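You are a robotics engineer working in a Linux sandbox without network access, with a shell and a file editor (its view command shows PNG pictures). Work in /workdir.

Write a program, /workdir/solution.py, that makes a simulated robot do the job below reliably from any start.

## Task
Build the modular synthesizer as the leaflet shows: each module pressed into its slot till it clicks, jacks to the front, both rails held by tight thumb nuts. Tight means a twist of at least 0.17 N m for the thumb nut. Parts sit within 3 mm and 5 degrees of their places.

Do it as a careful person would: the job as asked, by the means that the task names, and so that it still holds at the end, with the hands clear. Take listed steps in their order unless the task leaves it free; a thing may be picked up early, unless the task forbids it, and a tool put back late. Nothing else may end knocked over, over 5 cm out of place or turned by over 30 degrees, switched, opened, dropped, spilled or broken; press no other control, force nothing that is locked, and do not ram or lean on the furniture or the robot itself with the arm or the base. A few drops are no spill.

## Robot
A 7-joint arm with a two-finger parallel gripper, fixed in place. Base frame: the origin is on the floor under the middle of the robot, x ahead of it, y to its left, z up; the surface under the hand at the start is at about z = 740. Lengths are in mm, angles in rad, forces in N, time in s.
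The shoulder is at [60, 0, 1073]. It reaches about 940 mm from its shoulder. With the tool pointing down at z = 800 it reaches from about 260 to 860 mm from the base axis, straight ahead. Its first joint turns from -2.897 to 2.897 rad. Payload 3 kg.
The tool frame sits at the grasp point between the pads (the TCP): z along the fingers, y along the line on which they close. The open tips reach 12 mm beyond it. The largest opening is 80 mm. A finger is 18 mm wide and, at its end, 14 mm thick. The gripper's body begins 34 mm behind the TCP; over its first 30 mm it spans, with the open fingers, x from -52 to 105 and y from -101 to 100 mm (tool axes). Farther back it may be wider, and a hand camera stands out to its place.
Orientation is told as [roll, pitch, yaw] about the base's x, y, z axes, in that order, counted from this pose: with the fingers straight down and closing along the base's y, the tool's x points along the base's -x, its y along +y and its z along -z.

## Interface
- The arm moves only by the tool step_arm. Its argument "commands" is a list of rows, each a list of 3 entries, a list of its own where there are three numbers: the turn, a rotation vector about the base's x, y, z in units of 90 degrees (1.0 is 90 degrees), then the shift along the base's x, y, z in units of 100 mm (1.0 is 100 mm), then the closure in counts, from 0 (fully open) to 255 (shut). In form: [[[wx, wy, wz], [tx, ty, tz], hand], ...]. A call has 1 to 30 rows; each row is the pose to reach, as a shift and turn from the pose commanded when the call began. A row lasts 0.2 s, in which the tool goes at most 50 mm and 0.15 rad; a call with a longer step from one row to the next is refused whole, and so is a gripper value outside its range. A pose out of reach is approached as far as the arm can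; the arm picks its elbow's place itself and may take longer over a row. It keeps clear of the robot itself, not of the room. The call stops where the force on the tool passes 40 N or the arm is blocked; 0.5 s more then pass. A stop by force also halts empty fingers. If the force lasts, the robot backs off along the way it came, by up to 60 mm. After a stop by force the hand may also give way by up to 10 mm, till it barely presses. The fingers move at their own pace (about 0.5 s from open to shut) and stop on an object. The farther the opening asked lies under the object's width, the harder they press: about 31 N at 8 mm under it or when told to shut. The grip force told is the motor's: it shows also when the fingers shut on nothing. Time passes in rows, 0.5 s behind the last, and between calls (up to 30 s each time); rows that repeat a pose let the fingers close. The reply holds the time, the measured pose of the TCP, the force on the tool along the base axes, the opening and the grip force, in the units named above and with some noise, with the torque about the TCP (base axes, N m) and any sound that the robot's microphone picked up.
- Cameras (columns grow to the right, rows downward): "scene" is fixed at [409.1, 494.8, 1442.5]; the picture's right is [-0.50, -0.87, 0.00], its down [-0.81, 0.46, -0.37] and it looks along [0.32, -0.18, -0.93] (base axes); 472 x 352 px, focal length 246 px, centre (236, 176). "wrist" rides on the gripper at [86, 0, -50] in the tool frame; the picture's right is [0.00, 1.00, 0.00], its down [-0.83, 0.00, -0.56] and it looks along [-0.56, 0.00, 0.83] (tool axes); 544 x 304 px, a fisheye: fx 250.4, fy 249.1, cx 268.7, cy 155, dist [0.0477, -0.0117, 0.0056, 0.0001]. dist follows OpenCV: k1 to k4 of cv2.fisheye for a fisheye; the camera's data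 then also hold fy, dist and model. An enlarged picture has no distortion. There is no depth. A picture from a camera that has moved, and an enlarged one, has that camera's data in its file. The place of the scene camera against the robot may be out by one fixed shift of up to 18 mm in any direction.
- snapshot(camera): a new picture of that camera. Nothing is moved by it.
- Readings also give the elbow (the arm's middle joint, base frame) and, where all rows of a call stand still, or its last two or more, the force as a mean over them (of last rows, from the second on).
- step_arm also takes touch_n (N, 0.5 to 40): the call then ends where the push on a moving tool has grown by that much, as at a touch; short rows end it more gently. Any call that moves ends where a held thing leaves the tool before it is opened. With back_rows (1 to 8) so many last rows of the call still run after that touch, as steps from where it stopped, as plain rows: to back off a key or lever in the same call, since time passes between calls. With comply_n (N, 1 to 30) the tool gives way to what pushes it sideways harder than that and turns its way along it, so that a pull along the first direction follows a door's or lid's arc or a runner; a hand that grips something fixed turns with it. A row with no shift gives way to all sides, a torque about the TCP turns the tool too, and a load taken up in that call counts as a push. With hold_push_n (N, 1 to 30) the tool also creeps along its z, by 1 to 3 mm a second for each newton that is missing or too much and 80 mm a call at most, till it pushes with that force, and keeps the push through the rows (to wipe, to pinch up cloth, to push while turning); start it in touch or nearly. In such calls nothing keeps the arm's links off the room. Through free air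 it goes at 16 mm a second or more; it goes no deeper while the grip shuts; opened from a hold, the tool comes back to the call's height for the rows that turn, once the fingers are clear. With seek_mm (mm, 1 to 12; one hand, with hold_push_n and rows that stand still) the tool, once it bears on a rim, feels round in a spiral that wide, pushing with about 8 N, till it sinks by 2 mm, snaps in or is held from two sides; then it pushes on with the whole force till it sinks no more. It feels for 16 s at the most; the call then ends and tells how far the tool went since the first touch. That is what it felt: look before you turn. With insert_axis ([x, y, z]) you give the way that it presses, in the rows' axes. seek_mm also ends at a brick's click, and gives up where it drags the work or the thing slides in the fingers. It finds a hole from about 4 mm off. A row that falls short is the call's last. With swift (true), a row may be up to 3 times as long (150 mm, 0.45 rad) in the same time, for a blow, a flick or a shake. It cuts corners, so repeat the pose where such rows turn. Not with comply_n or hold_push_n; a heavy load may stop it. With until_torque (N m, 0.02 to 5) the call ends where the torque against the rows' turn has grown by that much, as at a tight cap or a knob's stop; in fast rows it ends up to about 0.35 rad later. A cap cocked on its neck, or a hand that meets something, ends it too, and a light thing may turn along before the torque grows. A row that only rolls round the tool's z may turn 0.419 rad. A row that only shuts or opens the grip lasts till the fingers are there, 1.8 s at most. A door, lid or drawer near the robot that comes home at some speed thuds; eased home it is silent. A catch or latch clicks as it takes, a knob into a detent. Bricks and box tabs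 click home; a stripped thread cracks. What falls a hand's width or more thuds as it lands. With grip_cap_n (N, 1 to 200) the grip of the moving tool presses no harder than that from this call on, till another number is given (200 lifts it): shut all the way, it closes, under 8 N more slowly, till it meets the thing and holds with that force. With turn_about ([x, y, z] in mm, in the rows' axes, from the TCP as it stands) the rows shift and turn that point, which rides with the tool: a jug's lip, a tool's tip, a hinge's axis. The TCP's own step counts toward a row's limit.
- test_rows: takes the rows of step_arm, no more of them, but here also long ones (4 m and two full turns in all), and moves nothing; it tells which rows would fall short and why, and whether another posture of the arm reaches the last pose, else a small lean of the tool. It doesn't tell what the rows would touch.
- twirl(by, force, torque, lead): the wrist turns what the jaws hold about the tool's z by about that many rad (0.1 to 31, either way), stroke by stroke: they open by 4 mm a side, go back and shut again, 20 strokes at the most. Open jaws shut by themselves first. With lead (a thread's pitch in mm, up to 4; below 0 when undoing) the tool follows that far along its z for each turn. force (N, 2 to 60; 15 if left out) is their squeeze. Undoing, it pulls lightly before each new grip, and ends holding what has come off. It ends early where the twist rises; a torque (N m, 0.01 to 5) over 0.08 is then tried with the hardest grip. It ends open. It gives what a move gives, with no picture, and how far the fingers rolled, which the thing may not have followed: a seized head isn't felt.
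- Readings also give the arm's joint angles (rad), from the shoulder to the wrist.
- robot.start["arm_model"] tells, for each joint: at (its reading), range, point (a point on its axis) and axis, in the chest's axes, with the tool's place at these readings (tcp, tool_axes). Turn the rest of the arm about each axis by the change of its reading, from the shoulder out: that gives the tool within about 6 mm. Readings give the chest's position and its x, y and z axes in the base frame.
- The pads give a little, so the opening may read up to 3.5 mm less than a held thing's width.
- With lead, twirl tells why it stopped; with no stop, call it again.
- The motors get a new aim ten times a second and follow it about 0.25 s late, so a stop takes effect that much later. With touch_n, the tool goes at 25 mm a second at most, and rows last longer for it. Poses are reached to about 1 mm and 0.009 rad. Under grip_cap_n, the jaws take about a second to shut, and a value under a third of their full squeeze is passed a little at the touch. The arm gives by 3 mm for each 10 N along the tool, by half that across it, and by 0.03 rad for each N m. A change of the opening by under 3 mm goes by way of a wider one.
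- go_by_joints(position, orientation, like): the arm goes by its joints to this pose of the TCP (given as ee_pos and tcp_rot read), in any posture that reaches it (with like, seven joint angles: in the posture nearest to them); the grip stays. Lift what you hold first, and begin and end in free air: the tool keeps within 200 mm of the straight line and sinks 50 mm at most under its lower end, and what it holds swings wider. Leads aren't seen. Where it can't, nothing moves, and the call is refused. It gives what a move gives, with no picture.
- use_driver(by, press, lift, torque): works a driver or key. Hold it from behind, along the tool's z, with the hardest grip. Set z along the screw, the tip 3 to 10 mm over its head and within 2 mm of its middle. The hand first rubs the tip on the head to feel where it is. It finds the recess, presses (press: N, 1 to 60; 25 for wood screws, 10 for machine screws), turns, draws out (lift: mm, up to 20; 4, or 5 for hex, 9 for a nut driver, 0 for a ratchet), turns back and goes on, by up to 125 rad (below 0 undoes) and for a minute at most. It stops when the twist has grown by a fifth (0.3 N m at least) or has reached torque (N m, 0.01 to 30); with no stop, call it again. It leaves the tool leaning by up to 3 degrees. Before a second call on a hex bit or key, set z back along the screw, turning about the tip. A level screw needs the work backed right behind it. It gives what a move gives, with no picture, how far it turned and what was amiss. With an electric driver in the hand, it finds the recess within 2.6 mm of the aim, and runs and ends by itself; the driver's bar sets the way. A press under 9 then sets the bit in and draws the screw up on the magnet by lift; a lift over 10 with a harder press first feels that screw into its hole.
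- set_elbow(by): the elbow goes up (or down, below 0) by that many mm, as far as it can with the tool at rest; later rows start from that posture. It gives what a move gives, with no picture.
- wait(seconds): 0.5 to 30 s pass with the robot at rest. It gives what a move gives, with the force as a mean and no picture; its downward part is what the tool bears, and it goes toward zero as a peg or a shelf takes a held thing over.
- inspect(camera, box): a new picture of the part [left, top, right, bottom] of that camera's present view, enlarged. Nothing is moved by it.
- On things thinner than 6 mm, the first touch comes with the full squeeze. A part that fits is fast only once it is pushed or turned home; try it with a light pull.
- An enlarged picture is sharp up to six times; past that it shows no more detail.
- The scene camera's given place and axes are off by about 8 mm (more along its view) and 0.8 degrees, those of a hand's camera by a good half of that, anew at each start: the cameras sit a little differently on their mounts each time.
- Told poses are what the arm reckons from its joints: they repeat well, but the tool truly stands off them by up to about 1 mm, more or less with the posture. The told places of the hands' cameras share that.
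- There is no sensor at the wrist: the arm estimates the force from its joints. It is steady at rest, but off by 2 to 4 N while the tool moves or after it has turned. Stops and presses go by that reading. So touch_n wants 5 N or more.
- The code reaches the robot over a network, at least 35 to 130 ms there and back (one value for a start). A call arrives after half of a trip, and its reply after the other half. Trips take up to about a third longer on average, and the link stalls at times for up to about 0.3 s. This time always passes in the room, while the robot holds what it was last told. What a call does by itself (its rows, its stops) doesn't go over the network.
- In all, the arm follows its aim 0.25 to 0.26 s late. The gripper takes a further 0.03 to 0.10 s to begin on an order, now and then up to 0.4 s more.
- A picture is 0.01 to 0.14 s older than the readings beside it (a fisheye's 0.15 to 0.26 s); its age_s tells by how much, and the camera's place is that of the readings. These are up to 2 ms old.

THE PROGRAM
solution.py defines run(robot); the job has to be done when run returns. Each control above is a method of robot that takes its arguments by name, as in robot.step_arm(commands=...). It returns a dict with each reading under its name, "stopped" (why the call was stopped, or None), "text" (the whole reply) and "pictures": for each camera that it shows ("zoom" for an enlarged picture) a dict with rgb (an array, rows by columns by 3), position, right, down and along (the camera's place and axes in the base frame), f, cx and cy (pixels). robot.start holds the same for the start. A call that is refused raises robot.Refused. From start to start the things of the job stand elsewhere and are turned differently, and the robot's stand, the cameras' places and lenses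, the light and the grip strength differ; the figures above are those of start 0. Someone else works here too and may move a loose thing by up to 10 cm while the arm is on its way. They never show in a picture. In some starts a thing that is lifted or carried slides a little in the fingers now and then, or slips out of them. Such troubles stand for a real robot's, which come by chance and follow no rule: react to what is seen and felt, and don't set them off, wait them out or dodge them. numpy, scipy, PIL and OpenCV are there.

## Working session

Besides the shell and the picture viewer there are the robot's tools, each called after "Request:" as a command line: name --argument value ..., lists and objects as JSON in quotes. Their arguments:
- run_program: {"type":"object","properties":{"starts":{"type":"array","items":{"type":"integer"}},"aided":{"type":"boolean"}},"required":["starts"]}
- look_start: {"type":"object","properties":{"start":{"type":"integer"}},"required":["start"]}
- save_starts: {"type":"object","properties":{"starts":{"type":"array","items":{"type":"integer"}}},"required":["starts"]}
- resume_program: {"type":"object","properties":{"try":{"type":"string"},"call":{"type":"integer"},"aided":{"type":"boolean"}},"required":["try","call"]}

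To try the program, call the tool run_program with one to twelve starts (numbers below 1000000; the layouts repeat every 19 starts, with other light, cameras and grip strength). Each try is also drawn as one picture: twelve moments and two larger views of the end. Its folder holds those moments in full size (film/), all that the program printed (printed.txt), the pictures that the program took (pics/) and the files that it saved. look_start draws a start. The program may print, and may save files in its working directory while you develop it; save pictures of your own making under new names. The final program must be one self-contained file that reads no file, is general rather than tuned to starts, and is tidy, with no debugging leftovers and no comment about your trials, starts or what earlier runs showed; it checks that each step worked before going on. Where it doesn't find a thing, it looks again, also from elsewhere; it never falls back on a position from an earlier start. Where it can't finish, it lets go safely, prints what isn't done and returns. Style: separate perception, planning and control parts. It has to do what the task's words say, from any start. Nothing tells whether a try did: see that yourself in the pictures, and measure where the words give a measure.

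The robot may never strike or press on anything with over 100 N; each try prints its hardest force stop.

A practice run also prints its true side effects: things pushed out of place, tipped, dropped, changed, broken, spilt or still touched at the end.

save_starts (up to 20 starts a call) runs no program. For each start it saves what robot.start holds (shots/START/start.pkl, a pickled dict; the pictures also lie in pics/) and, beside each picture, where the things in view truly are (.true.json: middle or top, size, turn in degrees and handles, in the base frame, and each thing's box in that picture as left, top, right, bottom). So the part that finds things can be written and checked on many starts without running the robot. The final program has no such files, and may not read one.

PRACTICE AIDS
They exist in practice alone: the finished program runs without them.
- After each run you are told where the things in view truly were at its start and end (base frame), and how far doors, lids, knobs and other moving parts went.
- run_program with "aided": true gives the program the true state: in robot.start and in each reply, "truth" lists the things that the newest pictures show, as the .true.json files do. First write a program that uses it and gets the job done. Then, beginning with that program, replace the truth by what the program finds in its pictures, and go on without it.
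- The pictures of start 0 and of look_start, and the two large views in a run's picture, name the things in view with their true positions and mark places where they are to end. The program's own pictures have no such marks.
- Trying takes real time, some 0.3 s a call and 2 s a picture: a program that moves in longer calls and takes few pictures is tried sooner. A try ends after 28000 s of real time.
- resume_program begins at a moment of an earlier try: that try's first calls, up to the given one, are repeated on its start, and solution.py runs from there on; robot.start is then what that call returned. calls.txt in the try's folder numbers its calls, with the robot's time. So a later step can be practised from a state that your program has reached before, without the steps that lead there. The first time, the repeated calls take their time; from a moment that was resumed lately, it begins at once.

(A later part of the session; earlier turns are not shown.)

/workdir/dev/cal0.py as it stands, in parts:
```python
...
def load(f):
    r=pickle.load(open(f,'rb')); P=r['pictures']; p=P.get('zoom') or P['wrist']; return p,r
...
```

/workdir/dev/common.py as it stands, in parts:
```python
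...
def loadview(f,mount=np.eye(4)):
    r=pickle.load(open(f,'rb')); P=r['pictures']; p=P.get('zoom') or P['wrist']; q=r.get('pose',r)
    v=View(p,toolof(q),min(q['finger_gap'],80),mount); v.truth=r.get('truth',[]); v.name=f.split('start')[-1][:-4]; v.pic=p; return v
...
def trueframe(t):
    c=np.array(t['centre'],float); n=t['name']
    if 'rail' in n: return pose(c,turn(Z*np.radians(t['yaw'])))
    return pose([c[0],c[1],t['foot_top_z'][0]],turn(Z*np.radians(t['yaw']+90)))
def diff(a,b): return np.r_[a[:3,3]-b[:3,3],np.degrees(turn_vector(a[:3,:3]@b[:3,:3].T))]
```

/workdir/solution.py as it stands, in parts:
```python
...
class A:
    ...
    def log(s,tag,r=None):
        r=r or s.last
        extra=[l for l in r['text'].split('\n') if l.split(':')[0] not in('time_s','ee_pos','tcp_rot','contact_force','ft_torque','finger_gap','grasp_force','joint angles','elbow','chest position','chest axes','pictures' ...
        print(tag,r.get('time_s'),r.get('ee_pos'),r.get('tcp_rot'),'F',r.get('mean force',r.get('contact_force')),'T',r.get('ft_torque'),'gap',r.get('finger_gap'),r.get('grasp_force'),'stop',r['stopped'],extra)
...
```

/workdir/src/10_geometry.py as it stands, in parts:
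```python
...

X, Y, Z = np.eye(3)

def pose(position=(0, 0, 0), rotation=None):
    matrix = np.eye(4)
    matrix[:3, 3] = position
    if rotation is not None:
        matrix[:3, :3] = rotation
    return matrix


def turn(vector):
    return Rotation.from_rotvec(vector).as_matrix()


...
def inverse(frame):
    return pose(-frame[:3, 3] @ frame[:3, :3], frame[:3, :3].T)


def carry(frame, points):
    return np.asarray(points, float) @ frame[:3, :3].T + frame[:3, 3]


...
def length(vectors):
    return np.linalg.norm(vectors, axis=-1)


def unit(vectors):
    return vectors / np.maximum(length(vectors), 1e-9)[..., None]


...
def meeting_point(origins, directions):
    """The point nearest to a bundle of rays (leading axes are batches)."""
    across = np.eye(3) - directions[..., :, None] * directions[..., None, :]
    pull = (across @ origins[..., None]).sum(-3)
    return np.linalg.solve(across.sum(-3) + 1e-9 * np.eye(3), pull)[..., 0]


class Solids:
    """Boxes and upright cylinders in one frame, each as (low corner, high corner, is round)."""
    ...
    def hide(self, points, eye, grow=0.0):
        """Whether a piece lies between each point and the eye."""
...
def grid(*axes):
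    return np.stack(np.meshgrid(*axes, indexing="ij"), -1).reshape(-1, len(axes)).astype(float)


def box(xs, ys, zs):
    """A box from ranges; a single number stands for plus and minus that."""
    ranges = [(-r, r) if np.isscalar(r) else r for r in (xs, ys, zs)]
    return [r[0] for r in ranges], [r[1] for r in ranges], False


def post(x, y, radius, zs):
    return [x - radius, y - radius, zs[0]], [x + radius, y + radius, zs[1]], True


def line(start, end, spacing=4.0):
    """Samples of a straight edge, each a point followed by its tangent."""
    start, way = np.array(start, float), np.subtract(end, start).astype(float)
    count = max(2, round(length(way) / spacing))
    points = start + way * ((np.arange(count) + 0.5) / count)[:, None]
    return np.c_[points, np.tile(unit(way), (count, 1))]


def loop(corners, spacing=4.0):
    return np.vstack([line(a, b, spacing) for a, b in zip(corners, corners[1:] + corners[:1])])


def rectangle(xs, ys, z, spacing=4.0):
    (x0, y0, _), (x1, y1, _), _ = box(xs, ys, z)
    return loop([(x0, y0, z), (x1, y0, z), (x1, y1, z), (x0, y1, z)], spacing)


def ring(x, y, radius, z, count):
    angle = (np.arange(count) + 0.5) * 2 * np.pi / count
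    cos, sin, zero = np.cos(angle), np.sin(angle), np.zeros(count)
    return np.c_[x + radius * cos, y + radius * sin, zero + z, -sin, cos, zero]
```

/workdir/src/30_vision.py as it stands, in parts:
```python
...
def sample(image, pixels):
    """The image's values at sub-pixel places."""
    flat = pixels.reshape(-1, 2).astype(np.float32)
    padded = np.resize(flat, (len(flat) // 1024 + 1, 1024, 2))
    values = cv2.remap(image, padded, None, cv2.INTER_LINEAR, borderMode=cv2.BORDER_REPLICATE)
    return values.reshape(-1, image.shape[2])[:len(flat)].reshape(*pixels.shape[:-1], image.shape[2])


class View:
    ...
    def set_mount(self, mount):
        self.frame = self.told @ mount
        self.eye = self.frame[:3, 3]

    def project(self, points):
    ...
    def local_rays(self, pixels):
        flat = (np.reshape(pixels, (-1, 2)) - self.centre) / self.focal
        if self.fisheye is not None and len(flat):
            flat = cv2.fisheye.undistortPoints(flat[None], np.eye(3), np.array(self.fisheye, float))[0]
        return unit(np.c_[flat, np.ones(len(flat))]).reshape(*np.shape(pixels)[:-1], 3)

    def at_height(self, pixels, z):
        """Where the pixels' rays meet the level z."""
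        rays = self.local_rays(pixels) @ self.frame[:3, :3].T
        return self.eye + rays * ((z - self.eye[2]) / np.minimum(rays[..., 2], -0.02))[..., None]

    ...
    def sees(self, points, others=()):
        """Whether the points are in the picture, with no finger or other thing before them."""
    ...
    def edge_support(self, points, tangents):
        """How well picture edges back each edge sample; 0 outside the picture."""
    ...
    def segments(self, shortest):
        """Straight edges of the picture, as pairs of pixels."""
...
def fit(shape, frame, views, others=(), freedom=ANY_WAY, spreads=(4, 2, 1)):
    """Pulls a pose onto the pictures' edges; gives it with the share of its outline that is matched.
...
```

View /tmp/a.png

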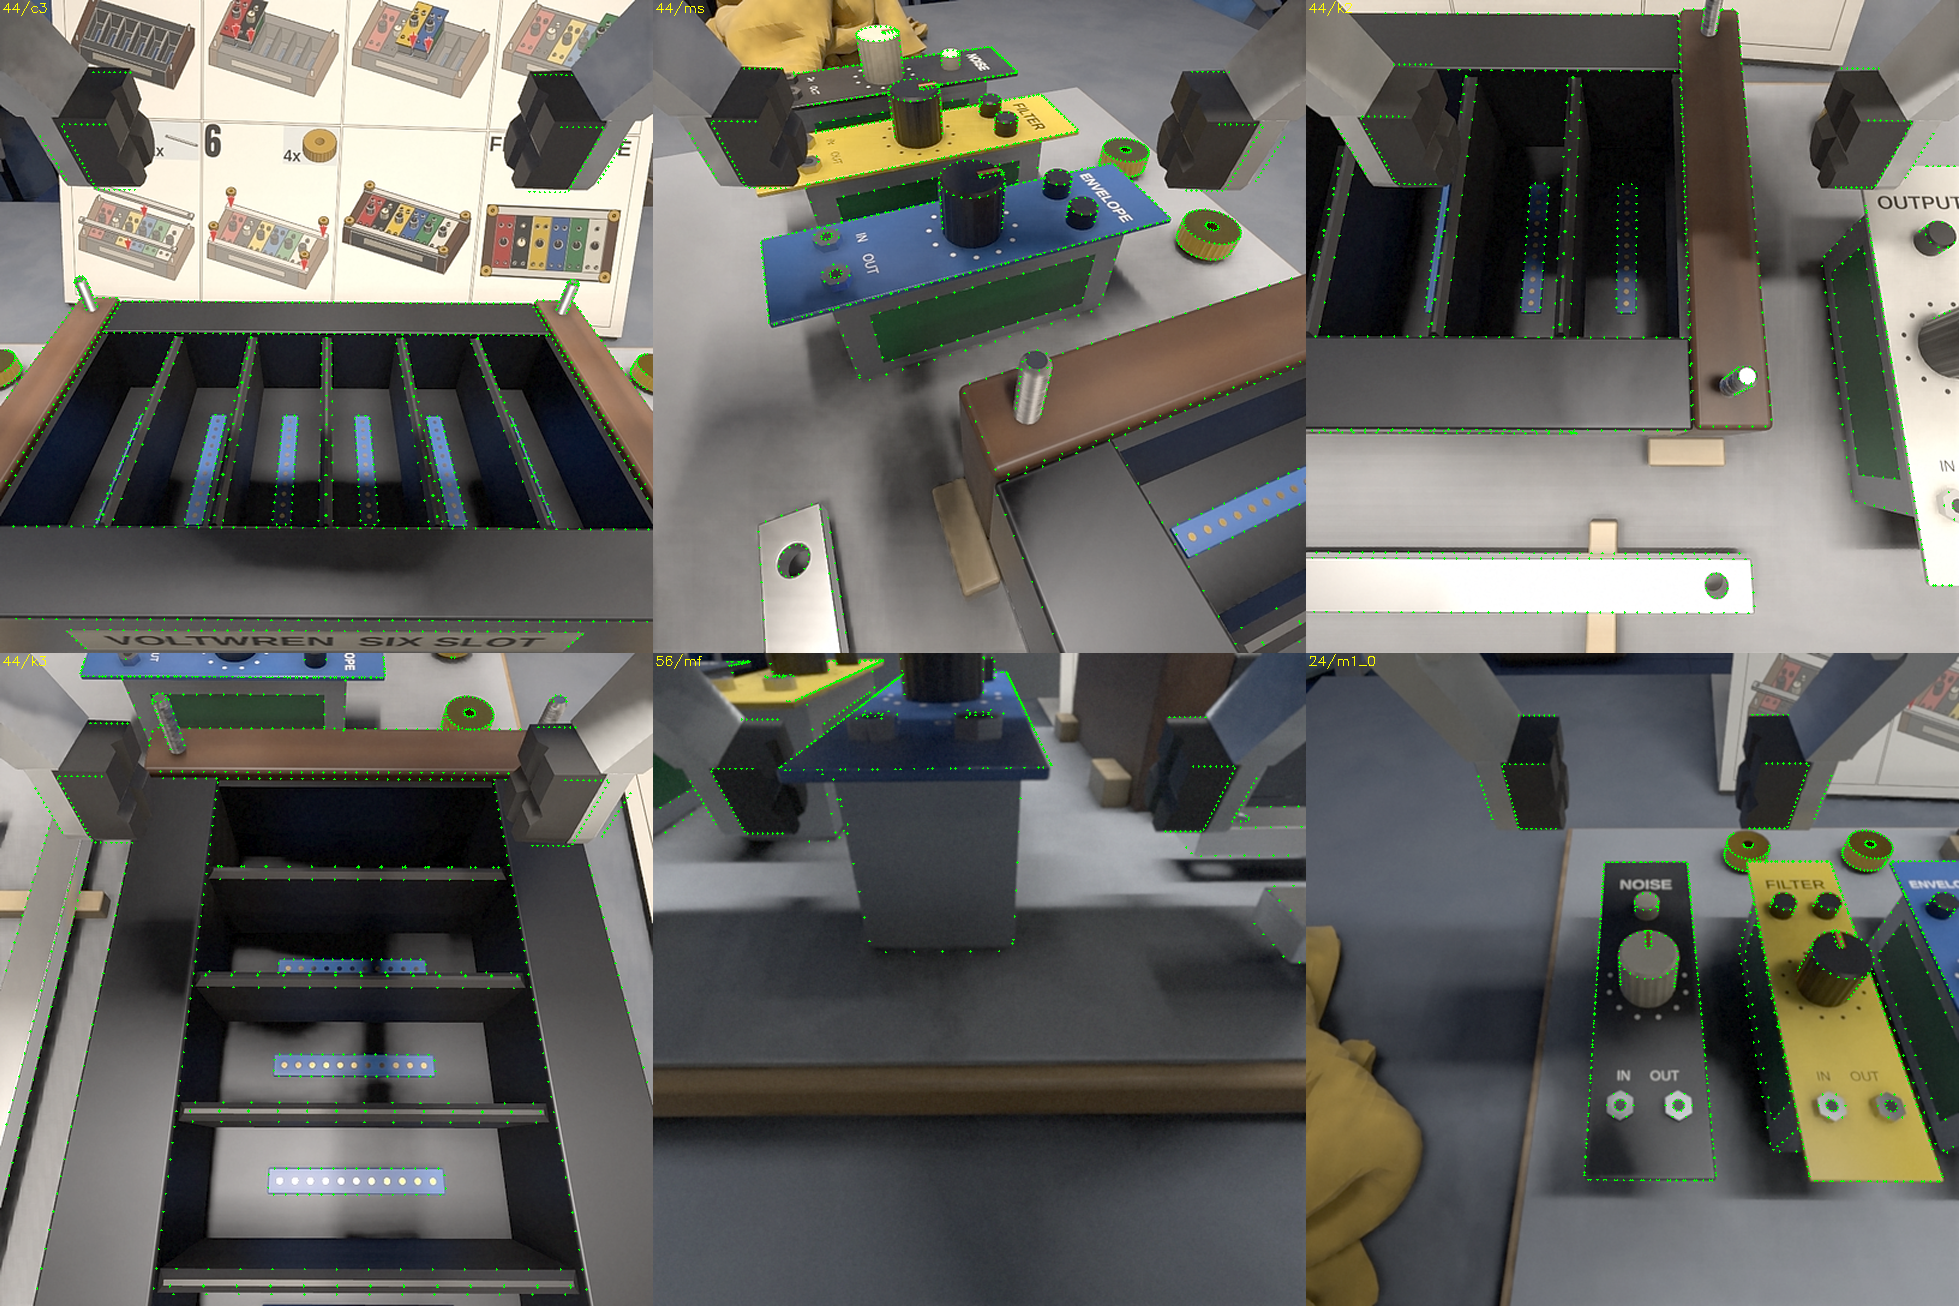

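```bash
cd /workdir
cat > src/20_shape.py <<'E'

# ======================================================================== the kit and the hand

SIDES = (1, -1)
TABLE_HEIGHT = 740.0
BOARD_THICKNESS = 14.0
LEAFLET_ORDER = ("oscillator", "noise", "filter", "envelope", "delay", "output")
SLOT_PITCH, SLOT_FLOOR, SLOT_RIM = 39.0, 8.2, 49.5
CHEEK_TOP, STUD_X, STUD_Y, STUD_TOP = 52.6, 66.0, 128.0, 72.8
PANEL_TOP, KNOB_TOP, KNOB_WIDTH = 44.1, 63.4, 20.0
RAIL_WIDTH, RAIL_THICKNESS = 16.0, 8.0
NUT_WIDTH, NUT_HEIGHT, THREAD_PITCH, THREAD_TRAVEL = 24.4, 13.0, 1.0, 6.2
FINGERTIP = 12.0


@dataclass
class Shape:
    """A rigid thing: its bulk, the edges that show on it, and a few of them to search with."""
    solids: Solids
    edges: np.ndarray = None
    posts: list = field(default_factory=list)
    sketch: np.ndarray = None
    long_edges: list = field(default_factory=list)

    def outline(self, eye):
        """The edge samples that can be seen from the eye, flanks of cylinders included."""
        samples = [self.edges]
        for low, high, _ in self.posts:
            axis = np.add(low, high) * [0.5, 0.5, 0]
            radius, toward = (high[0] - low[0]) / 2, (eye - axis) * [1, 1, 0]
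            if length(toward) > 2 * radius:
                for side in SIDES:
                    flank = axis + turn(Z * side * np.arccos(radius / length(toward))) @ unit(toward) * radius
                    samples.append(line(flank + Z * low[2], flank + Z * high[2], 2.5))
        samples = np.vstack(samples)
        return samples[~self.solids.hide(samples[:, :3], eye, -0.3)]


@dataclass(eq=False)
class Thing:
    name: str
    shape: Shape
    frame: np.ndarray
    match: float = 0.0

    @property
    def middle(self):
        return carry(self.frame, (self.shape.solids.low + self.shape.solids.high) / 2)


def module_shape(trimmer_ys):
    """Origin under the body, x from the jacks toward the name, z along the big knob."""
    under = PANEL_TOP - 2.2
    posts = [post(0, 0, KNOB_WIDTH / 2, (PANEL_TOP, KNOB_TOP))]
    posts += [post(36, y, 4.75, (PANEL_TOP, 50.3)) for y in trimmer_ys]
    jacks = [post(-46, 9 * side, 4.4, (PANEL_TOP, 47.4)) for side in SIDES]
    edges = [rectangle(66.5, 19, PANEL_TOP, 2.5), rectangle(66.5, 19, under, 5), rectangle(49.5, 16.3, 0, 8),
             ring(0, 0, 10, KNOB_TOP, 24), ring(0, 0, 10, PANEL_TOP, 24), rectangle((2.6, 10), 1, KNOB_TOP, 2)]
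    edges += [ring(36, y, 4.75, z, 10) for y in trimmer_ys for z in (PANEL_TOP, 50.3)]
    sketch = [rectangle(66.5, 19, PANEL_TOP, 13), ring(0, 0, 10, KNOB_TOP, 8), ring(0, 0, 10, PANEL_TOP, 6)]
    for side in SIDES:
        flank = 16.3 * side
        edges += [ring(-46, 9 * side, 1.75, 47.4, 10), ring(-46, 9 * side, 4.1, 47.4, 6),
                  loop([(-40, flank, 8), (40, flank, 8), (40, flank, 34), (-40, flank, 34)], 8)]
        edges += [line((49.5 * end, flank, 0), (49.5 * end, flank, under), 8) for end in SIDES]
        sketch.append(ring(-46, 9 * side, 4.1, 47.4, 3))
    solids = Solids([box(49.5, 16.3, (0, under + 1)), box(66.5, 19, (under, PANEL_TOP))] + posts + jacks)
    return Shape(solids, np.vstack(edges), posts, np.vstack(sketch), [(66.5, 19 * s, PANEL_TOP) for s in SIDES])


def case_shape():
    """Origin under the middle, x toward the back, y toward the first slot."""
    top = CHEEK_TOP - 0.2
    studs = [post(STUD_X * a, STUD_Y * b, 2.8, (top, STUD_TOP)) for a in SIDES for b in SIDES]
    pieces = [box(78, 119, (0, SLOT_FLOOR))] + studs
    edges = [loop([(-78, -80.6, 18.7), (-78, 80.6, 18.7), (-78, 80.6, 39.7), (-78, -80.6, 39.7)], 10)]
    sketch = []
    for side in SIDES:
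        cheek = (117.3 * side, 139.4 * side)
        pieces += [box(77.2, cheek, (0, top)), box((50.7 * side, 78 * side), 119, (0, SLOT_RIM))]
        edges += [rectangle(77.1, cheek, top)] + [ring(STUD_X * a, STUD_Y * side, 2.2, STUD_TOP, 8) for a in SIDES]
        edges += [line((x * side, -117, SLOT_RIM), (x * side, 117, SLOT_RIM)) for x in (50.7, 78)]
        sketch += [rectangle(77.1, cheek, top, 25), line((50.7 * side, -117, SLOT_RIM), (50.7 * side, 117, SLOT_RIM), 40)]
    for y in (np.arange(5) - 2) * SLOT_PITCH:
        pieces.append(box(52, (y - 2.5, y + 2.5), (0, 46.4)))
        edges += [line((-50, y + 2.5 * side, 46.4), (50, y + 2.5 * side, 46.4), 10) for side in SIDES]
        sketch.append(line((-50, y, 48), (50, y, 48), 50))
    edges += [rectangle(30, (y - 4, y + 4), SLOT_FLOOR + 0.1) for y in (np.arange(6) - 2.5) * SLOT_PITCH]
    long_edges = [(77, y * side, top) for y in (117.3, 139.4) for side in SIDES]
    return Shape(Solids(pieces), np.vstack(edges), studs, np.vstack(sketch), long_edges)


def board_shape():
    """The kit board with its blocks and rail rests, and the table under it, in the case's frame."""
    pieces = [box((-202, 98), 380, (-BOARD_THICKNESS - 1, 0)), box(900, 1200, (-200, -BOARD_THICKNESS))]
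    for a, b in itertools.product(SIDES, SIDES):
        pieces += [box((79 * a, 89 * a), (100 * b, 129 * b), (0, 12)), box((37 * a, 66 * a), (141 * b, 151 * b), (0, 12))]
    return Shape(Solids(pieces + [box((-194, -106), (85 * side, 95 * side), (0, 8)) for side in SIDES]))


def rail_shape():
    """Origin in the middle, x along the rail, z along its holes."""
    half = RAIL_THICKNESS / 2
    edges = [rectangle(140, 7.85, half * side, 6) for side in SIDES]
    edges += [ring(STUD_Y * end, 0, 3.6, half * side, 14) for end in SIDES for side in SIDES]
    edges += [line((140 * end, -7, half * side), (140 * end, 7, half * side), 3) for end in SIDES for side in SIDES]
    sketch = [rectangle(140, 7.85, half, 28)] + [ring(STUD_Y * end, 0, 3.6, half, 5) for end in SIDES]
    return Shape(Solids([box(140, RAIL_WIDTH / 2, half)]), np.vstack(edges), [], np.vstack(sketch),
                 [(140, 7.85 * side, half) for side in SIDES])


def nut_shape():
    """Origin under the collar, z along the thread."""
    radius = NUT_WIDTH / 2
    knurl = post(0, 0, radius, (4, NUT_HEIGHT))
    edges = [ring(0, 0, radius, NUT_HEIGHT, 36), ring(0, 0, radius, 4, 36),
             ring(0, 0, 2.8, NUT_HEIGHT, 14), ring(0, 0, 2.8, 0, 14)]
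    sketch = [ring(0, 0, radius, NUT_HEIGHT, 12), ring(0, 0, radius, 4, 8), ring(0, 0, 2.8, NUT_HEIGHT, 4)]
    return Shape(Solids([knurl, post(0, 0, 7, (0, 5))]), np.vstack(edges), [knurl], np.vstack(sketch))


def finger_solids(gap):
    """The two fingers in the tool's frame."""
    stages = (((-6, FINGERTIP), 0, 14.5), ((-16, -6), 7, 20), ((-23, -16), 10, 24), ((-38, -23), 12, 27))
    return Solids([box(9, (side * (gap / 2 + inner), side * (gap / 2 + outer)), zs)
                   for side in SIDES for zs, inner, outer in stages])


CASE, BOARD, RAIL, NUT, ANY_MODULE = case_shape(), board_shape(), rail_shape(), nut_shape(), module_shape(())
MODULES = {name: module_shape((9, -9) if name in ("oscillator", "filter", "envelope") else (0,))
           for name in LEAFLET_ORDER}
PALM = Solids([box(22, 103, (-75, -37)), box((-53, -22), 17, (-80, -42)), box((74, 116), 15, (-90, -43)),
               box((22, 74), 15, (-95, -65)), post(0, 0, 48, (-230, -75))])

E
cat > src/32_search.py <<'E'


def matched_rays(views):
    """Features seen in two views each: the views' numbers and the two rays in the camera's frame."""
    detector = cv2.SIFT_create(1500, contrastThreshold=0.02, enable_precise_upscale=True)
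    features = {}
    for number, view in enumerate(views):
        keys, marks = detector.detectAndCompute(view.rgb, None)
        if len(keys) > 2:
            features[number] = view.local_rays([key.pt for key in keys]), np.sqrt(marks / marks.sum(1, keepdims=True))
    numbers, rays = [], []
    for first, second in itertools.combinations(features, 2):
        for best, next_best in cv2.BFMatcher().knnMatch(features[first][1], features[second][1], 2):
            if best.distance < 0.75 * next_best.distance:
                numbers.append((first, second))
                rays.append((features[first][0][best.queryIdx], features[second][0][best.trainIdx]))
    return np.array(numbers, int).reshape(-1, 2), np.reshape(rays, (-1, 2, 3))


def pads_in_camera(views):
    """Where the point between the open pads lies in the camera's frame."""
    gap, edges = np.median([view.gap for view in views]), []
    for side in SIDES:
        inner, seam, outer = (side * (gap / 2 + depth) for depth in (0.5, 9, 14.05))
        edges += [line((x, inner, z), (x, seam, z), 1) for x, z in ((-9, -5.4), (9, -5.4), (9, 9.3))]
        edges += [line((9, seam, -5), (9, seam, 9), 1), line((9, outer, -3.4), (9, outer, 7.3), 2)]
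    pads = Shape(Solids([box(1, 1, (99, 100))]), np.vstack(edges))
    shifts = grid(*[np.arange(-6, 6.1, 1)] * 3)
    support = sum(view.edge_support(carry(view.tool, pads.edges[::2, :3] + shifts[:, None]),
                                    pads.edges[::2, 3:] @ view.tool[:3, :3].T)[0].sum(1) for view in views)
    start = pose(shifts[support.argmax()])
    fits = [fit(pads, view.tool @ start, [view], None, (2, 2, 2, 1e-4, 1e-4, 1e-4), (2, 1))[0] for view in views]
    return np.median([carry(inverse(view.frame), frame[:3, 3]) for view, frame in zip(views, fits)], 0)


def calibrate(views):
    """Finds how the camera sits on its mount; gives that and the scene points that showed it."""
    numbers, rays = matched_rays(views)
    told = np.array([view.told for view in views])
    tcp = carry(inverse(views[0].told), views[0].tool[:3, 3])

    def as_mount(guess):
        return pose(guess[:3], turn(guess[3:] / 300))

    def cross(guess):
        cameras = (told @ as_mount(guess))[numbers]
        eyes, ways = cameras[..., :3, 3], (cameras[..., :3, :3] @ rays[..., None])[..., 0]
        normal, points = np.cross(ways[:, 0], ways[:, 1]), meeting_point(eyes, ways)
        depths = ((points[:, None] - eyes) * ways).sum(2)
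        miss = ((eyes[:, 1] - eyes[:, 0]) * unit(normal)).sum(1) / length(depths) * 400
        return miss, points, (depths.min(1) > 120) & (depths.max(1) < 700) & (length(normal) > 0.12)

    def solve(guess, scale, pads=None):
        def residuals(trial):
            pinned = [] if pads is None else 30 * (carry(as_mount(trial), pads) - tcp)
            miss = cross(trial)[0] / scale
            return np.r_[np.sign(miss) * scale * np.sqrt(np.log1p(miss ** 2)), trial / 5, pinned]
        guess = least_squares(residuals, guess).x
        for view in views:
            view.set_mount(as_mount(guess))
        return guess

    guess = np.zeros(6)
    miss, _, sound = cross(guess)
    numbers, rays = numbers[sound & (abs(miss) < 14)], rays[sound & (abs(miss) < 14)]
    if len(numbers) < 40:
        return None, None
    for scale in (3, 1):
        guess = solve(guess, scale)
    for scale in (1, 0.7):
        guess = solve(guess, scale, pads_in_camera(views))
    miss, points, _ = cross(guess)
    return as_mount(guess), points[abs(miss) < 1.5]


def find_leaflet(points, case):
    """The leaflet's page as a slab, from the scene points that stand up behind the case."""
    local = carry(inverse(case.frame), points)
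    local = local[(local[:, 0] > 100) & (local[:, 0] < 400) & (local[:, 2] > 15)]
    terms, best = np.c_[np.ones(len(local)), local[:, 1:]], np.zeros(len(local), bool)
    picks = np.random.default_rng(0).integers(0, len(local), (200, 3)) if len(local) else []
    for three in picks:
        on_page = abs(terms @ np.linalg.lstsq(terms[three], local[three, 0])[0] - local[:, 0]) < 4
        best = max(best, on_page, key=np.sum)
    if best.sum() < 25:
        return None
    foot, skew, lean = np.linalg.lstsq(terms[best], local[best, 0])[0]
    middle = np.mean(np.percentile(local[best, 1], (1, 99)))
    behind, across = unit(np.array([1, -skew, -lean])), unit(np.array([skew, 1, 0]))
    page = pose((foot + skew * middle, middle, 0), np.c_[behind, across, np.cross(behind, across)])
    return Thing("leaflet", Shape(Solids([box((-3, 120), 270, (-30, 290))])), case.frame @ page)


def level_lines(views, z):
    """The pictures' straight edges, taken to lie at the height z."""
    return np.vstack([view.at_height(view.segments(0.06), z) for view in views])


def spatial_lines(views, floor):
    """The pictures' straight edges, each placed in space where the other pictures back it best."""
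    heights = grid(*[floor + np.arange(-12, 120, 4)] * 2)
    shares = np.linspace(0.05, 0.95, 8)[:, None]
    found = [np.zeros((0, 2, 3))]
    for view in views:
        for segment in view.segments(0.09):
            ends = view.at_height(segment[None], heights)
            way = (ends[:, 1] - ends[:, 0])[:, None]
            points = ends[:, :1] + shares * way
            support = sum(other.edge_support(points, unit(way))[0].mean(1).clip(0) ** 2
                          for other in views if other is not view)
            if support.max() > 0.5:
                found.append(ends[[(support + 0.05 * (heights[:, 0] == heights[:, 1])).argmax()]])
    return np.vstack(found)


def poses_along(shape, lines, rolls):
    """All poses that lay one of the shape's long edges on one of the lines."""
    half = shape.long_edges[0][0]
    spans = length(lines[:, 1] - lines[:, 0])
    lines = lines[(spans > 0.35 * half) & (spans < 2 * half + 15)]
    _, distinct = np.unique(np.rint(np.sort(lines, 1).reshape(-1, 6) / 6), axis=0, return_index=True)
    frames = [np.zeros((0, 4, 4))]
    for start, end in lines[distinct]:
        along = unit(end - start)
        across = unit(np.cross(Z, along))
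        rotations = np.c_[along, across, np.cross(along, across)] @ turn(np.outer(rolls, X))
        slack = max(half - length(end - start) / 2, 0)
        slides = np.linspace(-slack, slack, int(slack / 2) + 1)
        anchors = np.array([(x, y, z) for _, y, z in shape.long_edges for x in slides])
        batch = np.tile(np.eye(4), (len(rotations), len(anchors), 1, 1))
        batch[..., :3, :3] = rotations[:, None]
        batch[..., :3, 3] = (start + end) / 2 - anchors @ rotations.transpose(0, 2, 1)
        frames.append(batch.reshape(-1, 4, 4))
    return np.vstack(frames)


def likeliest(shape, frames, views, count):
    """The distinct poses whose sketch the pictures back best."""
    def support(frames, sketch):
        axes = frames[:, :3, :3].transpose(0, 2, 1).astype(np.float32)
        points, tangents = sketch[:, :3] @ axes + frames[:, None, :3, 3], sketch[:, 3:] @ axes
        backing, inside = np.sum([np.mean(view.edge_support(points, tangents), 2) for view in views], 0)
        return backing / (inside + 0.5)

    if not len(frames):
        return []
    for sketch, kept in ((shape.sketch[::3], 20000), (shape.sketch, 4000)):
        scores = np.concatenate([support(batch, sketch) for batch in np.array_split(frames, len(frames) // 5000 + 1)])
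        frames = frames[np.argsort(-scores)[:kept]]
    chosen = []
    while len(frames) and len(chosen) < count:
        chosen.append(frames[0])
        alike = (length(frames[:, :3, 3] - frames[0, :3, 3]) < 9) & (frames[:, :3, 2] @ frames[0, :3, 2] > 0.9)
        frames = frames[~alike]
    return chosen


def distinct(things, apart):
    """The best matched of the things, with none nearer to another than apart."""
    kept = []
    for thing in sorted(things, key=lambda t: -t.match):
        if all(length(thing.middle - other.middle) > apart for other in kept):
            kept.append(thing)
    return kept


def colour_at(points, views, others=()):
    """The logarithm of the middle colour that the views show at the points."""
    colours = np.vstack([sample(view.rgb, view.project(points))[view.sees(points, others)] for view in views])
    return np.log(np.median(colours, 0) + 8.0) if len(colours) else np.full(3, np.nan)


def find_case(view):
    """The empty case in a first, uncalibrated picture, its front toward the robot."""
    found = []
    for error in (-10, 0, 10):
        lines = level_lines([view], TABLE_HEIGHT + BOARD_THICKNESS + CHEEK_TOP + error)
        for frame in likeliest(CASE, poses_along(CASE, lines, [0]), [view], 4):
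            frame = frame @ HALF_TURN if frame[:2, 0] @ frame[:2, 3] < 0 else frame
            found.append(Thing("case", CASE, *fit(CASE, frame, [view], (), (20, 20, 10, 0.01, 0.01, 0.3))))
    whole = [case for case in found if view.sees(carry(case.frame, CASE.sketch[:, :3])).mean() > 0.6]
    return max(whole, key=lambda case: case.match, default=None)
E
sed -i 's/^X, Y, Z = np.eye(3)/X, Y, Z = np.eye(3)\nHALF_TURN = np.diag([-1.0, -1.0, 1.0, 1.0])/' src/10_geometry.py
cat > dev/env.py <<'E'
import glob
for f in sorted(glob.glob('/workdir/src/*.py'))+['/workdir/dev/common.py']: exec(compile(open(f).read(),f,'exec'))
REF=pickle.load(open('/workdir/dev/refined.pkl','rb'))[1]
E
cat > dev/t2.py <<'E'
exec(open('dev/env.py').read())
for s in (40,44,50,56):
    V=loadview(f'runs/015_start{s}/o.pkl'); t=time.time(); c=find_case(V); T=trueframe([t for t in V.truth if 'case' in t['name']][0]); print(s,diff(c.frame,T),round(c.match,2),round(time.time()-t,1))
    vs=[loadview(f'runs/015_start{s}/c{i}.pkl') for i in range(6)]
    t=time.time(); M,P=calibrate(vs); print('  mount err',diff(M,REF[s]),round(time.time()-t,1))
    c.frame,c.match=fit(CASE,c.frame,vs,(),(20,20,20,1e-4,1e-4,.3),(8,4,2,1)); print('  case',diff(c.frame,T),c.match)
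    L=find_leaflet(P,c); print('  leaflet',diff(L.frame,c.frame),[(t['centre']-T[:3,3],t['yaw']) for t in vs[3].truth if 'leaf' in t['name']])
for s in range(19):
    V=loadview(f'shots/{s}/start.pkl'); c=find_case(V); print(s,c and (diff(c.frame,np.eye(4)),round(c.match,2)))
E
python3 dev/t2.py
```

```text
40 [-3.96 -2.01 -4.77  0.42  0.6  -0.02] 0.67 1.6
  mount err [-1.43  0.37 -0.11  0.18  0.62 -0.26] 1.7
  case [-0.83  3.08 -0.21  0.42  0.6   0.51] 0.6009468287847494
  leaflet [135.65  11.41  -1.33   0.68  29.29  -3.56] [(array([226.,  10., 119.]), -93.0)]
44 [-2.38  0.75  2.78  0.05 -0.19 -0.32] 0.64 1.5
  mount err [-0.27  0.06 -0.09  0.09  0.09 -0.13] 1.4
  case [-0.35  0.53 -0.07  0.05 -0.18  0.14] 0.729023293134297
  leaflet [139.16  -3.58   0.44   1.23  29.74  -4.83] [(array([230., -12., 119.]), -95.0)]
50 [-5.27  0.32  1.19  0.3   0.5   0.15] 0.62 1.6
  mount err [-0.09  0.37 -0.48  0.14  0.09  0.08] 2.0
  case [-0.87  0.75 -0.02  0.3   0.5   0.08] 0.7238070684367626
  leaflet [144.17  64.4   -0.93   0.57  29.58  -2.22] [(array([236.,  86., 119.]), -92.0)]
56 [ 1.09  2.31 -0.69 -0.05  0.36  0.22] 0.62 1.8
  mount err [-0.5   0.59 -0.51  0.41  0.22 -0.01] 1.9
  case [-1.3   1.22 -0.95 -0.05  0.37  0.04] 0.641229354713052
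  leaflet [130.62 -42.88  -0.79   0.24  29.4   -1.06] [(array([219., -73., 119.]), -91.0)]
0 (array([684.55, 103.8 , 746.82,   0.2 ,   0.44,  -0.06]), np.float64(0.49))
1 (array([683.77, 208.54, 751.89,   0.07,   0.29,   0.21]), np.float64(0.58))
2 (array([725.16, 165.77, 758.85,   0.21,   0.73,   0.38]), np.float64(0.6))
3 (array([629.69, 256.08, 754.99,  -0.22,   0.45,   0.2 ]), np.float64(0.67))
4 (array([686.97, 161.23, 753.03,   0.43,  -0.01,   0.11]), np.float64(0.65))
5 (array([683.22, -97.82, 758.93,   0.53,   0.02,  -0.23]), np.float64(0.55))
6 (array([633.94, 208.39, 743.93,  -0.18,   0.72,  -0.05]), np.float64(0.63))
7 (array([684.1 , 158.18, 750.27,   0.21,   0.56,   0.44]), np.float64(0.65))
8 (array([734.74, -43.4 , 757.48,  -0.01,   0.5 ,  -0.18]), np.float64(0.43))
9 (array([685.36, 167.37, 754.7 ,   0.38,   0.11,   0.64]), np.float64(0.57))
10 (array([684.48, 163.28, 759.29,   0.27,   0.03,   0.41]), np.float64(0.72))
11 (array([1356.32, 1880.88,  762.62,   -0.11,   -0.05,  -24.51]), np.float64(0.27))
12 (array([635.23, 210.15, 749.04,   0.21,   0.67,  -0.46]), np.float64(0.65))
13 (array([637.31, 160.49, 746.16,   0.32,   0.14,   0.19]), np.float64(0.68))
14 (array([628.43, 263.38, 753.79,   0.08,   0.35,   0.06]), np.float64(0.67))
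15 (array([1519.15, 1989.51,  744.49,   -0.44,    0.13,  -25.17]), np.float64(0.48))
16 (array([1442.59, 1641.51,  749.03,   -0.15,   -0.03,   22.66]), np.float64(0.38))
17 (array([633.29, 216.2 , 749.3 ,   0.31,   0.45,   0.13]), np.float64(0.62))
18 (array([676.48, 102.78, 742.7 ,  -0.31,   0.06,  -2.66]), np.float64(0.4))
```

```bash
cd /workdir; python3 - <<'E'
import re
s=open('src/32_search.py').read()
a=s.index('def calibrate('); b=s.index('def find_leaflet')
s=s[:a]+'''def calibrate(views):
    """Finds how the camera sits on its mount; gives that and the scene points that showed it."""
    numbers, rays = matched_rays(views)
    tools = np.array([view.tool for view in views])
    in_tool = np.array([inverse(view.tool) @ view.told for view in views])
    tcp = np.mean([inverse(camera)[:3, 3] for camera in in_tool], 0)
    doubts = np.repeat([(5, 0.01)] + [(0.5, 0.001)] * len(views), 3, axis=1)

    def errors(guess):
        """The mount's error, then that of the arm's told pose in each view."""
        return np.array([pose(row[:3], turn(row[3:])) for row in guess.reshape(-1, 6) * doubts])

    def cross(guess):
        mount, *slips = errors(guess)
        cameras = (tools @ slips @ in_tool @ mount)[numbers]
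        eyes, ways = cameras[..., :3, 3], (cameras[..., :3, :3] @ rays[..., None])[..., 0]
        normal, points = np.cross(ways[:, 0], ways[:, 1]), meeting_point(eyes, ways)
        depths = ((points[:, None] - eyes) * ways).sum(2)
        miss = ((eyes[:, 1] - eyes[:, 0]) * unit(normal)).sum(1) / length(depths) * 400
        return miss, points, (depths.min(1) > 120) & (depths.max(1) < 700) & (length(normal) > 0.12)

    def solve(guess, scale, pads=None):
        def residuals(trial):
            pinned = [] if pads is None else 10 * (carry(errors(trial)[0], pads) - tcp)
            miss = cross(trial)[0] / scale
            return np.r_[np.sign(miss) * scale * np.sqrt(np.log1p(miss ** 2)), trial, pinned]
        guess = least_squares(residuals, guess, max_nfev=12).x
        for view in views:
            view.set_mount(errors(guess)[0])
        return guess

    guess = np.zeros(doubts.size)
    miss, _, sound = cross(guess)
    numbers, rays = numbers[sound & (abs(miss) < 14)], rays[sound & (abs(miss) < 14)]
    if len(numbers) < 40:
        return None, None
    guess = solve(guess, 2)
    for scale in (1, 0.6):
        guess = solve(guess, scale, pads_in_camera(views))
    miss, points, _ = cross(guess)
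    return errors(guess)[0], points[abs(miss) < 1.5]


'''+s[b:]
s=s.replace("""        lines = level_lines([view], TABLE_HEIGHT + BOARD_THICKNESS + CHEEK_TOP + error)
""","""        lines = level_lines([view], TABLE_HEIGHT + BOARD_THICKNESS + CHEEK_TOP + error)
        lines = lines[length(lines[:, 0] - view.eye) < 700]
""").replace("(20, 20, 10, 0.01, 0.01, 0.3)","(20, 20, 10, 1e-5, 1e-5, 0.3)").replace("np.arange(-6, 6.1, 1)","np.arange(-12, 12.1, 1)")
open('src/32_search.py','w').write(s)
s=open('dev/t2.py').read()
s=s[:s.index('for s in range(19)')]+'''
for s in (24,31,34,37):
    vs=[loadview(f'runs/014_start{s}/v{i}.pkl') for i in range(9)]
    t=time.time(); M,P=calibrate(vs); print(s,'  mount err',diff(M,REF[s]),round(time.time()-t,1))
'''
s=s.replace("    L=find","    print('  free',diff(fit(CASE,c.frame,vs)[0],T))\n    L=find")
open('dev/t2.py','w').write(s)
E
sed -i 's/^LEVEL = .*/LEVEL = (20, 20, 1.0, 1e-5, 1e-5, 0.3)/' src/30_vision.py; python3 dev/t2.py
```

```text
40 [-3.15 -2.02 -5.08  0.    0.   -0.35] 0.64 1.9
  mount err [-0.41  0.38 -0.08  0.11  0.16 -0.07] 3.6
  case [ 0.18  0.83 -0.27 -0.    0.   -0.03] 0.6704065797954589
  free [ 0.09  0.8  -0.24 -0.03  0.1  -0.04]
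  leaflet [135.1   13.    -0.     0.82  30.14  -2.97] [(array([226.,  10., 119.]), -93.0)]
44 [-2.59  0.66  3.    0.   -0.   -0.34] 0.63 1.6
  mount err [-0.28 -0.05  0.41  0.05  0.05 -0.08] 3.7
  case [-0.3   0.33 -0.17  0.    0.    0.07] 0.7349079956380165
  free [-0.36  0.38 -0.16  0.15  0.09  0.14]
  leaflet [138.86  -3.72  -0.     1.24  29.67  -4.84] [(array([230., -12., 119.]), -95.0)]
50 [-5.14  0.28  1.22  0.    0.   -0.07] 0.61 1.5
  mount err [-0.18  0.25 -0.08  0.1   0.11  0.04] 3.7
  case [-0.36  0.64 -0.45  0.    0.   -0.04] 0.7295288072594224
  free [-0.53  0.68 -0.34  0.1   0.22  0.01]
  leaflet [144.04  64.37  -0.     0.6   30.1   -2.15] [(array([236.,  86., 119.]), -92.0)]
56 [ 1.57  2.35 -1.02 -0.    0.    0.25] 0.62 1.4
  mount err [-0.13  0.41 -0.    0.14  0.03 -0.09] 4.3
  case [-0.23  0.72 -0.54  0.    0.    0.14] 0.6397652641517672
  free [-0.62  0.74 -0.31  0.05  0.49  0.11]
  leaflet [128.64 -43.15  -0.     0.23  30.05  -1.13] [(array([219., -73., 119.]), -91.0)]
24   mount err [-0.13  0.38  0.39  0.08  0.04  0.08] 7.9
31   mount err [ 0.31 -0.3  -0.19  0.01 -0.09  0.09] 7.8
34   mount err [ 0.05  0.16 -0.12  0.08 -0.05  0.06] 8.3
37   mount err [-0.44  0.14  0.26  0.04  0.02  0.02] 8.9
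```

```bash
cd /workdir; cat > dev/t3.py <<'E'
exec(open('dev/env.py').read())
import json
PAN=grid((-62,-56,-28,-22,22,27,45,62),(-15,-8,0,8,15),[PANEL_TOP]); KN=grid((-7,-4,-1),(-5,0,5),[KNOB_TOP+.5])
NT=ring(0,0,8,NUT_HEIGHT+.3,12)[:,:3]
rows=[]
def do(V,fitit):
    th=[]
    for t in V.truth:
        n=t['name'].split()[0]
        sh=CASE if n=='module' else MODULES.get(n) or (NUT if n=='thumb' else None)
        if sh and t['tilt']<2: th.append(Thing(n,sh,trueframe(t)))
    for t in th:
        if t.shape is CASE: continue
        o=[x for x in th if x is not t]
        if fitit: t.frame=fit(t.shape,t.frame,[V],o,(6,6,6,1e-5,1e-5,.02))[0]
        P=carry(t.frame,NT if t.shape is NUT else PAN+[0,0,.3])
        if V.sees(P,th).mean()<.6 or length(t.middle-V.eye)>(450 if fitit else 380): continue
        c=colour_at(P,[V],th); k=colour_at(carry(t.frame,KN),[V],th)
        rows.append((t.name,V.name,c[0]-c[1],c[2]-c[1],c.mean(),k.mean()-c.mean(),k[0]-k[2]))
for s,M in REF.items():
    for f in glob.glob(f'runs/01[45]_start{s}/*.pkl'):
        if '/x' in f or '/h' in f: continue
        do(loadview(f,M),False)
for s in range(19):
    V=loadview(f'shots/{s}/start.pkl'); T=json.load(open(f'shots/{s}/pics/000_wrist.true.json')); V.truth=T if isinstance(T,list) else T['things']; do(V,True)
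pickle.dump(rows,open('dev/colours.pkl','wb'))
for n in LEAFLET_ORDER+('thumb',):
    A=np.array([r[2:] for r in rows if r[0]==n]); print(n,len(A)); 
    for q in (0,3,50,97,100): print('   ',q,np.nanpercentile(A,q,axis=0))
E
python3 dev/t3.py
```

```text
oscillator 45
    0 [ 0.42 -0.11  3.86 -1.3  -0.35]
    3 [ 0.47 -0.11  3.89 -1.23 -0.3 ]
    50 [ 0.85 -0.05  4.36 -0.72 -0.04]
    97 [ 1.04  0.06  4.78 -0.19  0.16]
    100 [ 1.08  0.13  4.82 -0.11  0.18]
noise 32
    0 [-0.09 -0.09  3.38  0.53  0.  ]
    3 [-0.08 -0.06  3.38  0.64  0.  ]
    50 [-0.02  0.03  3.81  0.97  0.15]
    97 [0.05 0.12 4.06 1.41 0.26]
    100 [0.07 0.13 4.2  1.48 0.27]
filter 63
    0 [ 0.08 -1.08  4.28 -1.79 -0.36]
    3 [ 0.09 -1.07  4.44 -1.77 -0.34]
    50 [ 0.16 -0.94  4.71 -1.12 -0.15]
    97 [ 0.21 -0.78  4.95 -0.9   0.07]
    100 [ 0.22 -0.72  4.98 -0.86  0.14]
envelope 90
    0 [-0.52  0.27  3.75 -1.51 -0.44]
    3 [-0.5   0.35  4.06 -1.45 -0.39]
    50 [-0.37  0.49  4.43 -0.67 -0.11]
    97 [-0.16  0.58  4.74 -0.18  0.09]
    100 [-0.05  0.6   4.8  -0.11  0.13]
delay 32
    0 [-0.72 -0.4   3.85 -1.34 -0.28]
    3 [-0.64 -0.4   3.96 -1.24 -0.27]
    50 [-0.5  -0.33  4.28 -0.67 -0.05]
    97 [-0.3  -0.22  4.54 -0.37  0.13]
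    100 [-0.16 -0.13  4.7  -0.31  0.16]
output 60
    0 [-0.07 -0.09  4.89 -2.12 -0.39]
    3 [-0.07 -0.09  4.95 -1.93 -0.27]
    50 [-0.   -0.03  5.2  -1.19 -0.02]
    97 [ 0.05  0.03  5.46 -0.69  0.16]
    100 [ 0.06  0.04  5.55 -0.67  0.19]
thumb 201
    0 [-0.29 -1.17  3.06 -1.54 -0.32]
    3 [-0.14 -1.12  3.33 -0.46 -0.29]
    50 [ 0.23 -0.97  3.88  0.73 -0.12]
    97 [ 0.32 -0.23  4.38  1.4   0.39]
    100 [ 0.33 -0.08  4.95  1.71  0.83]
```

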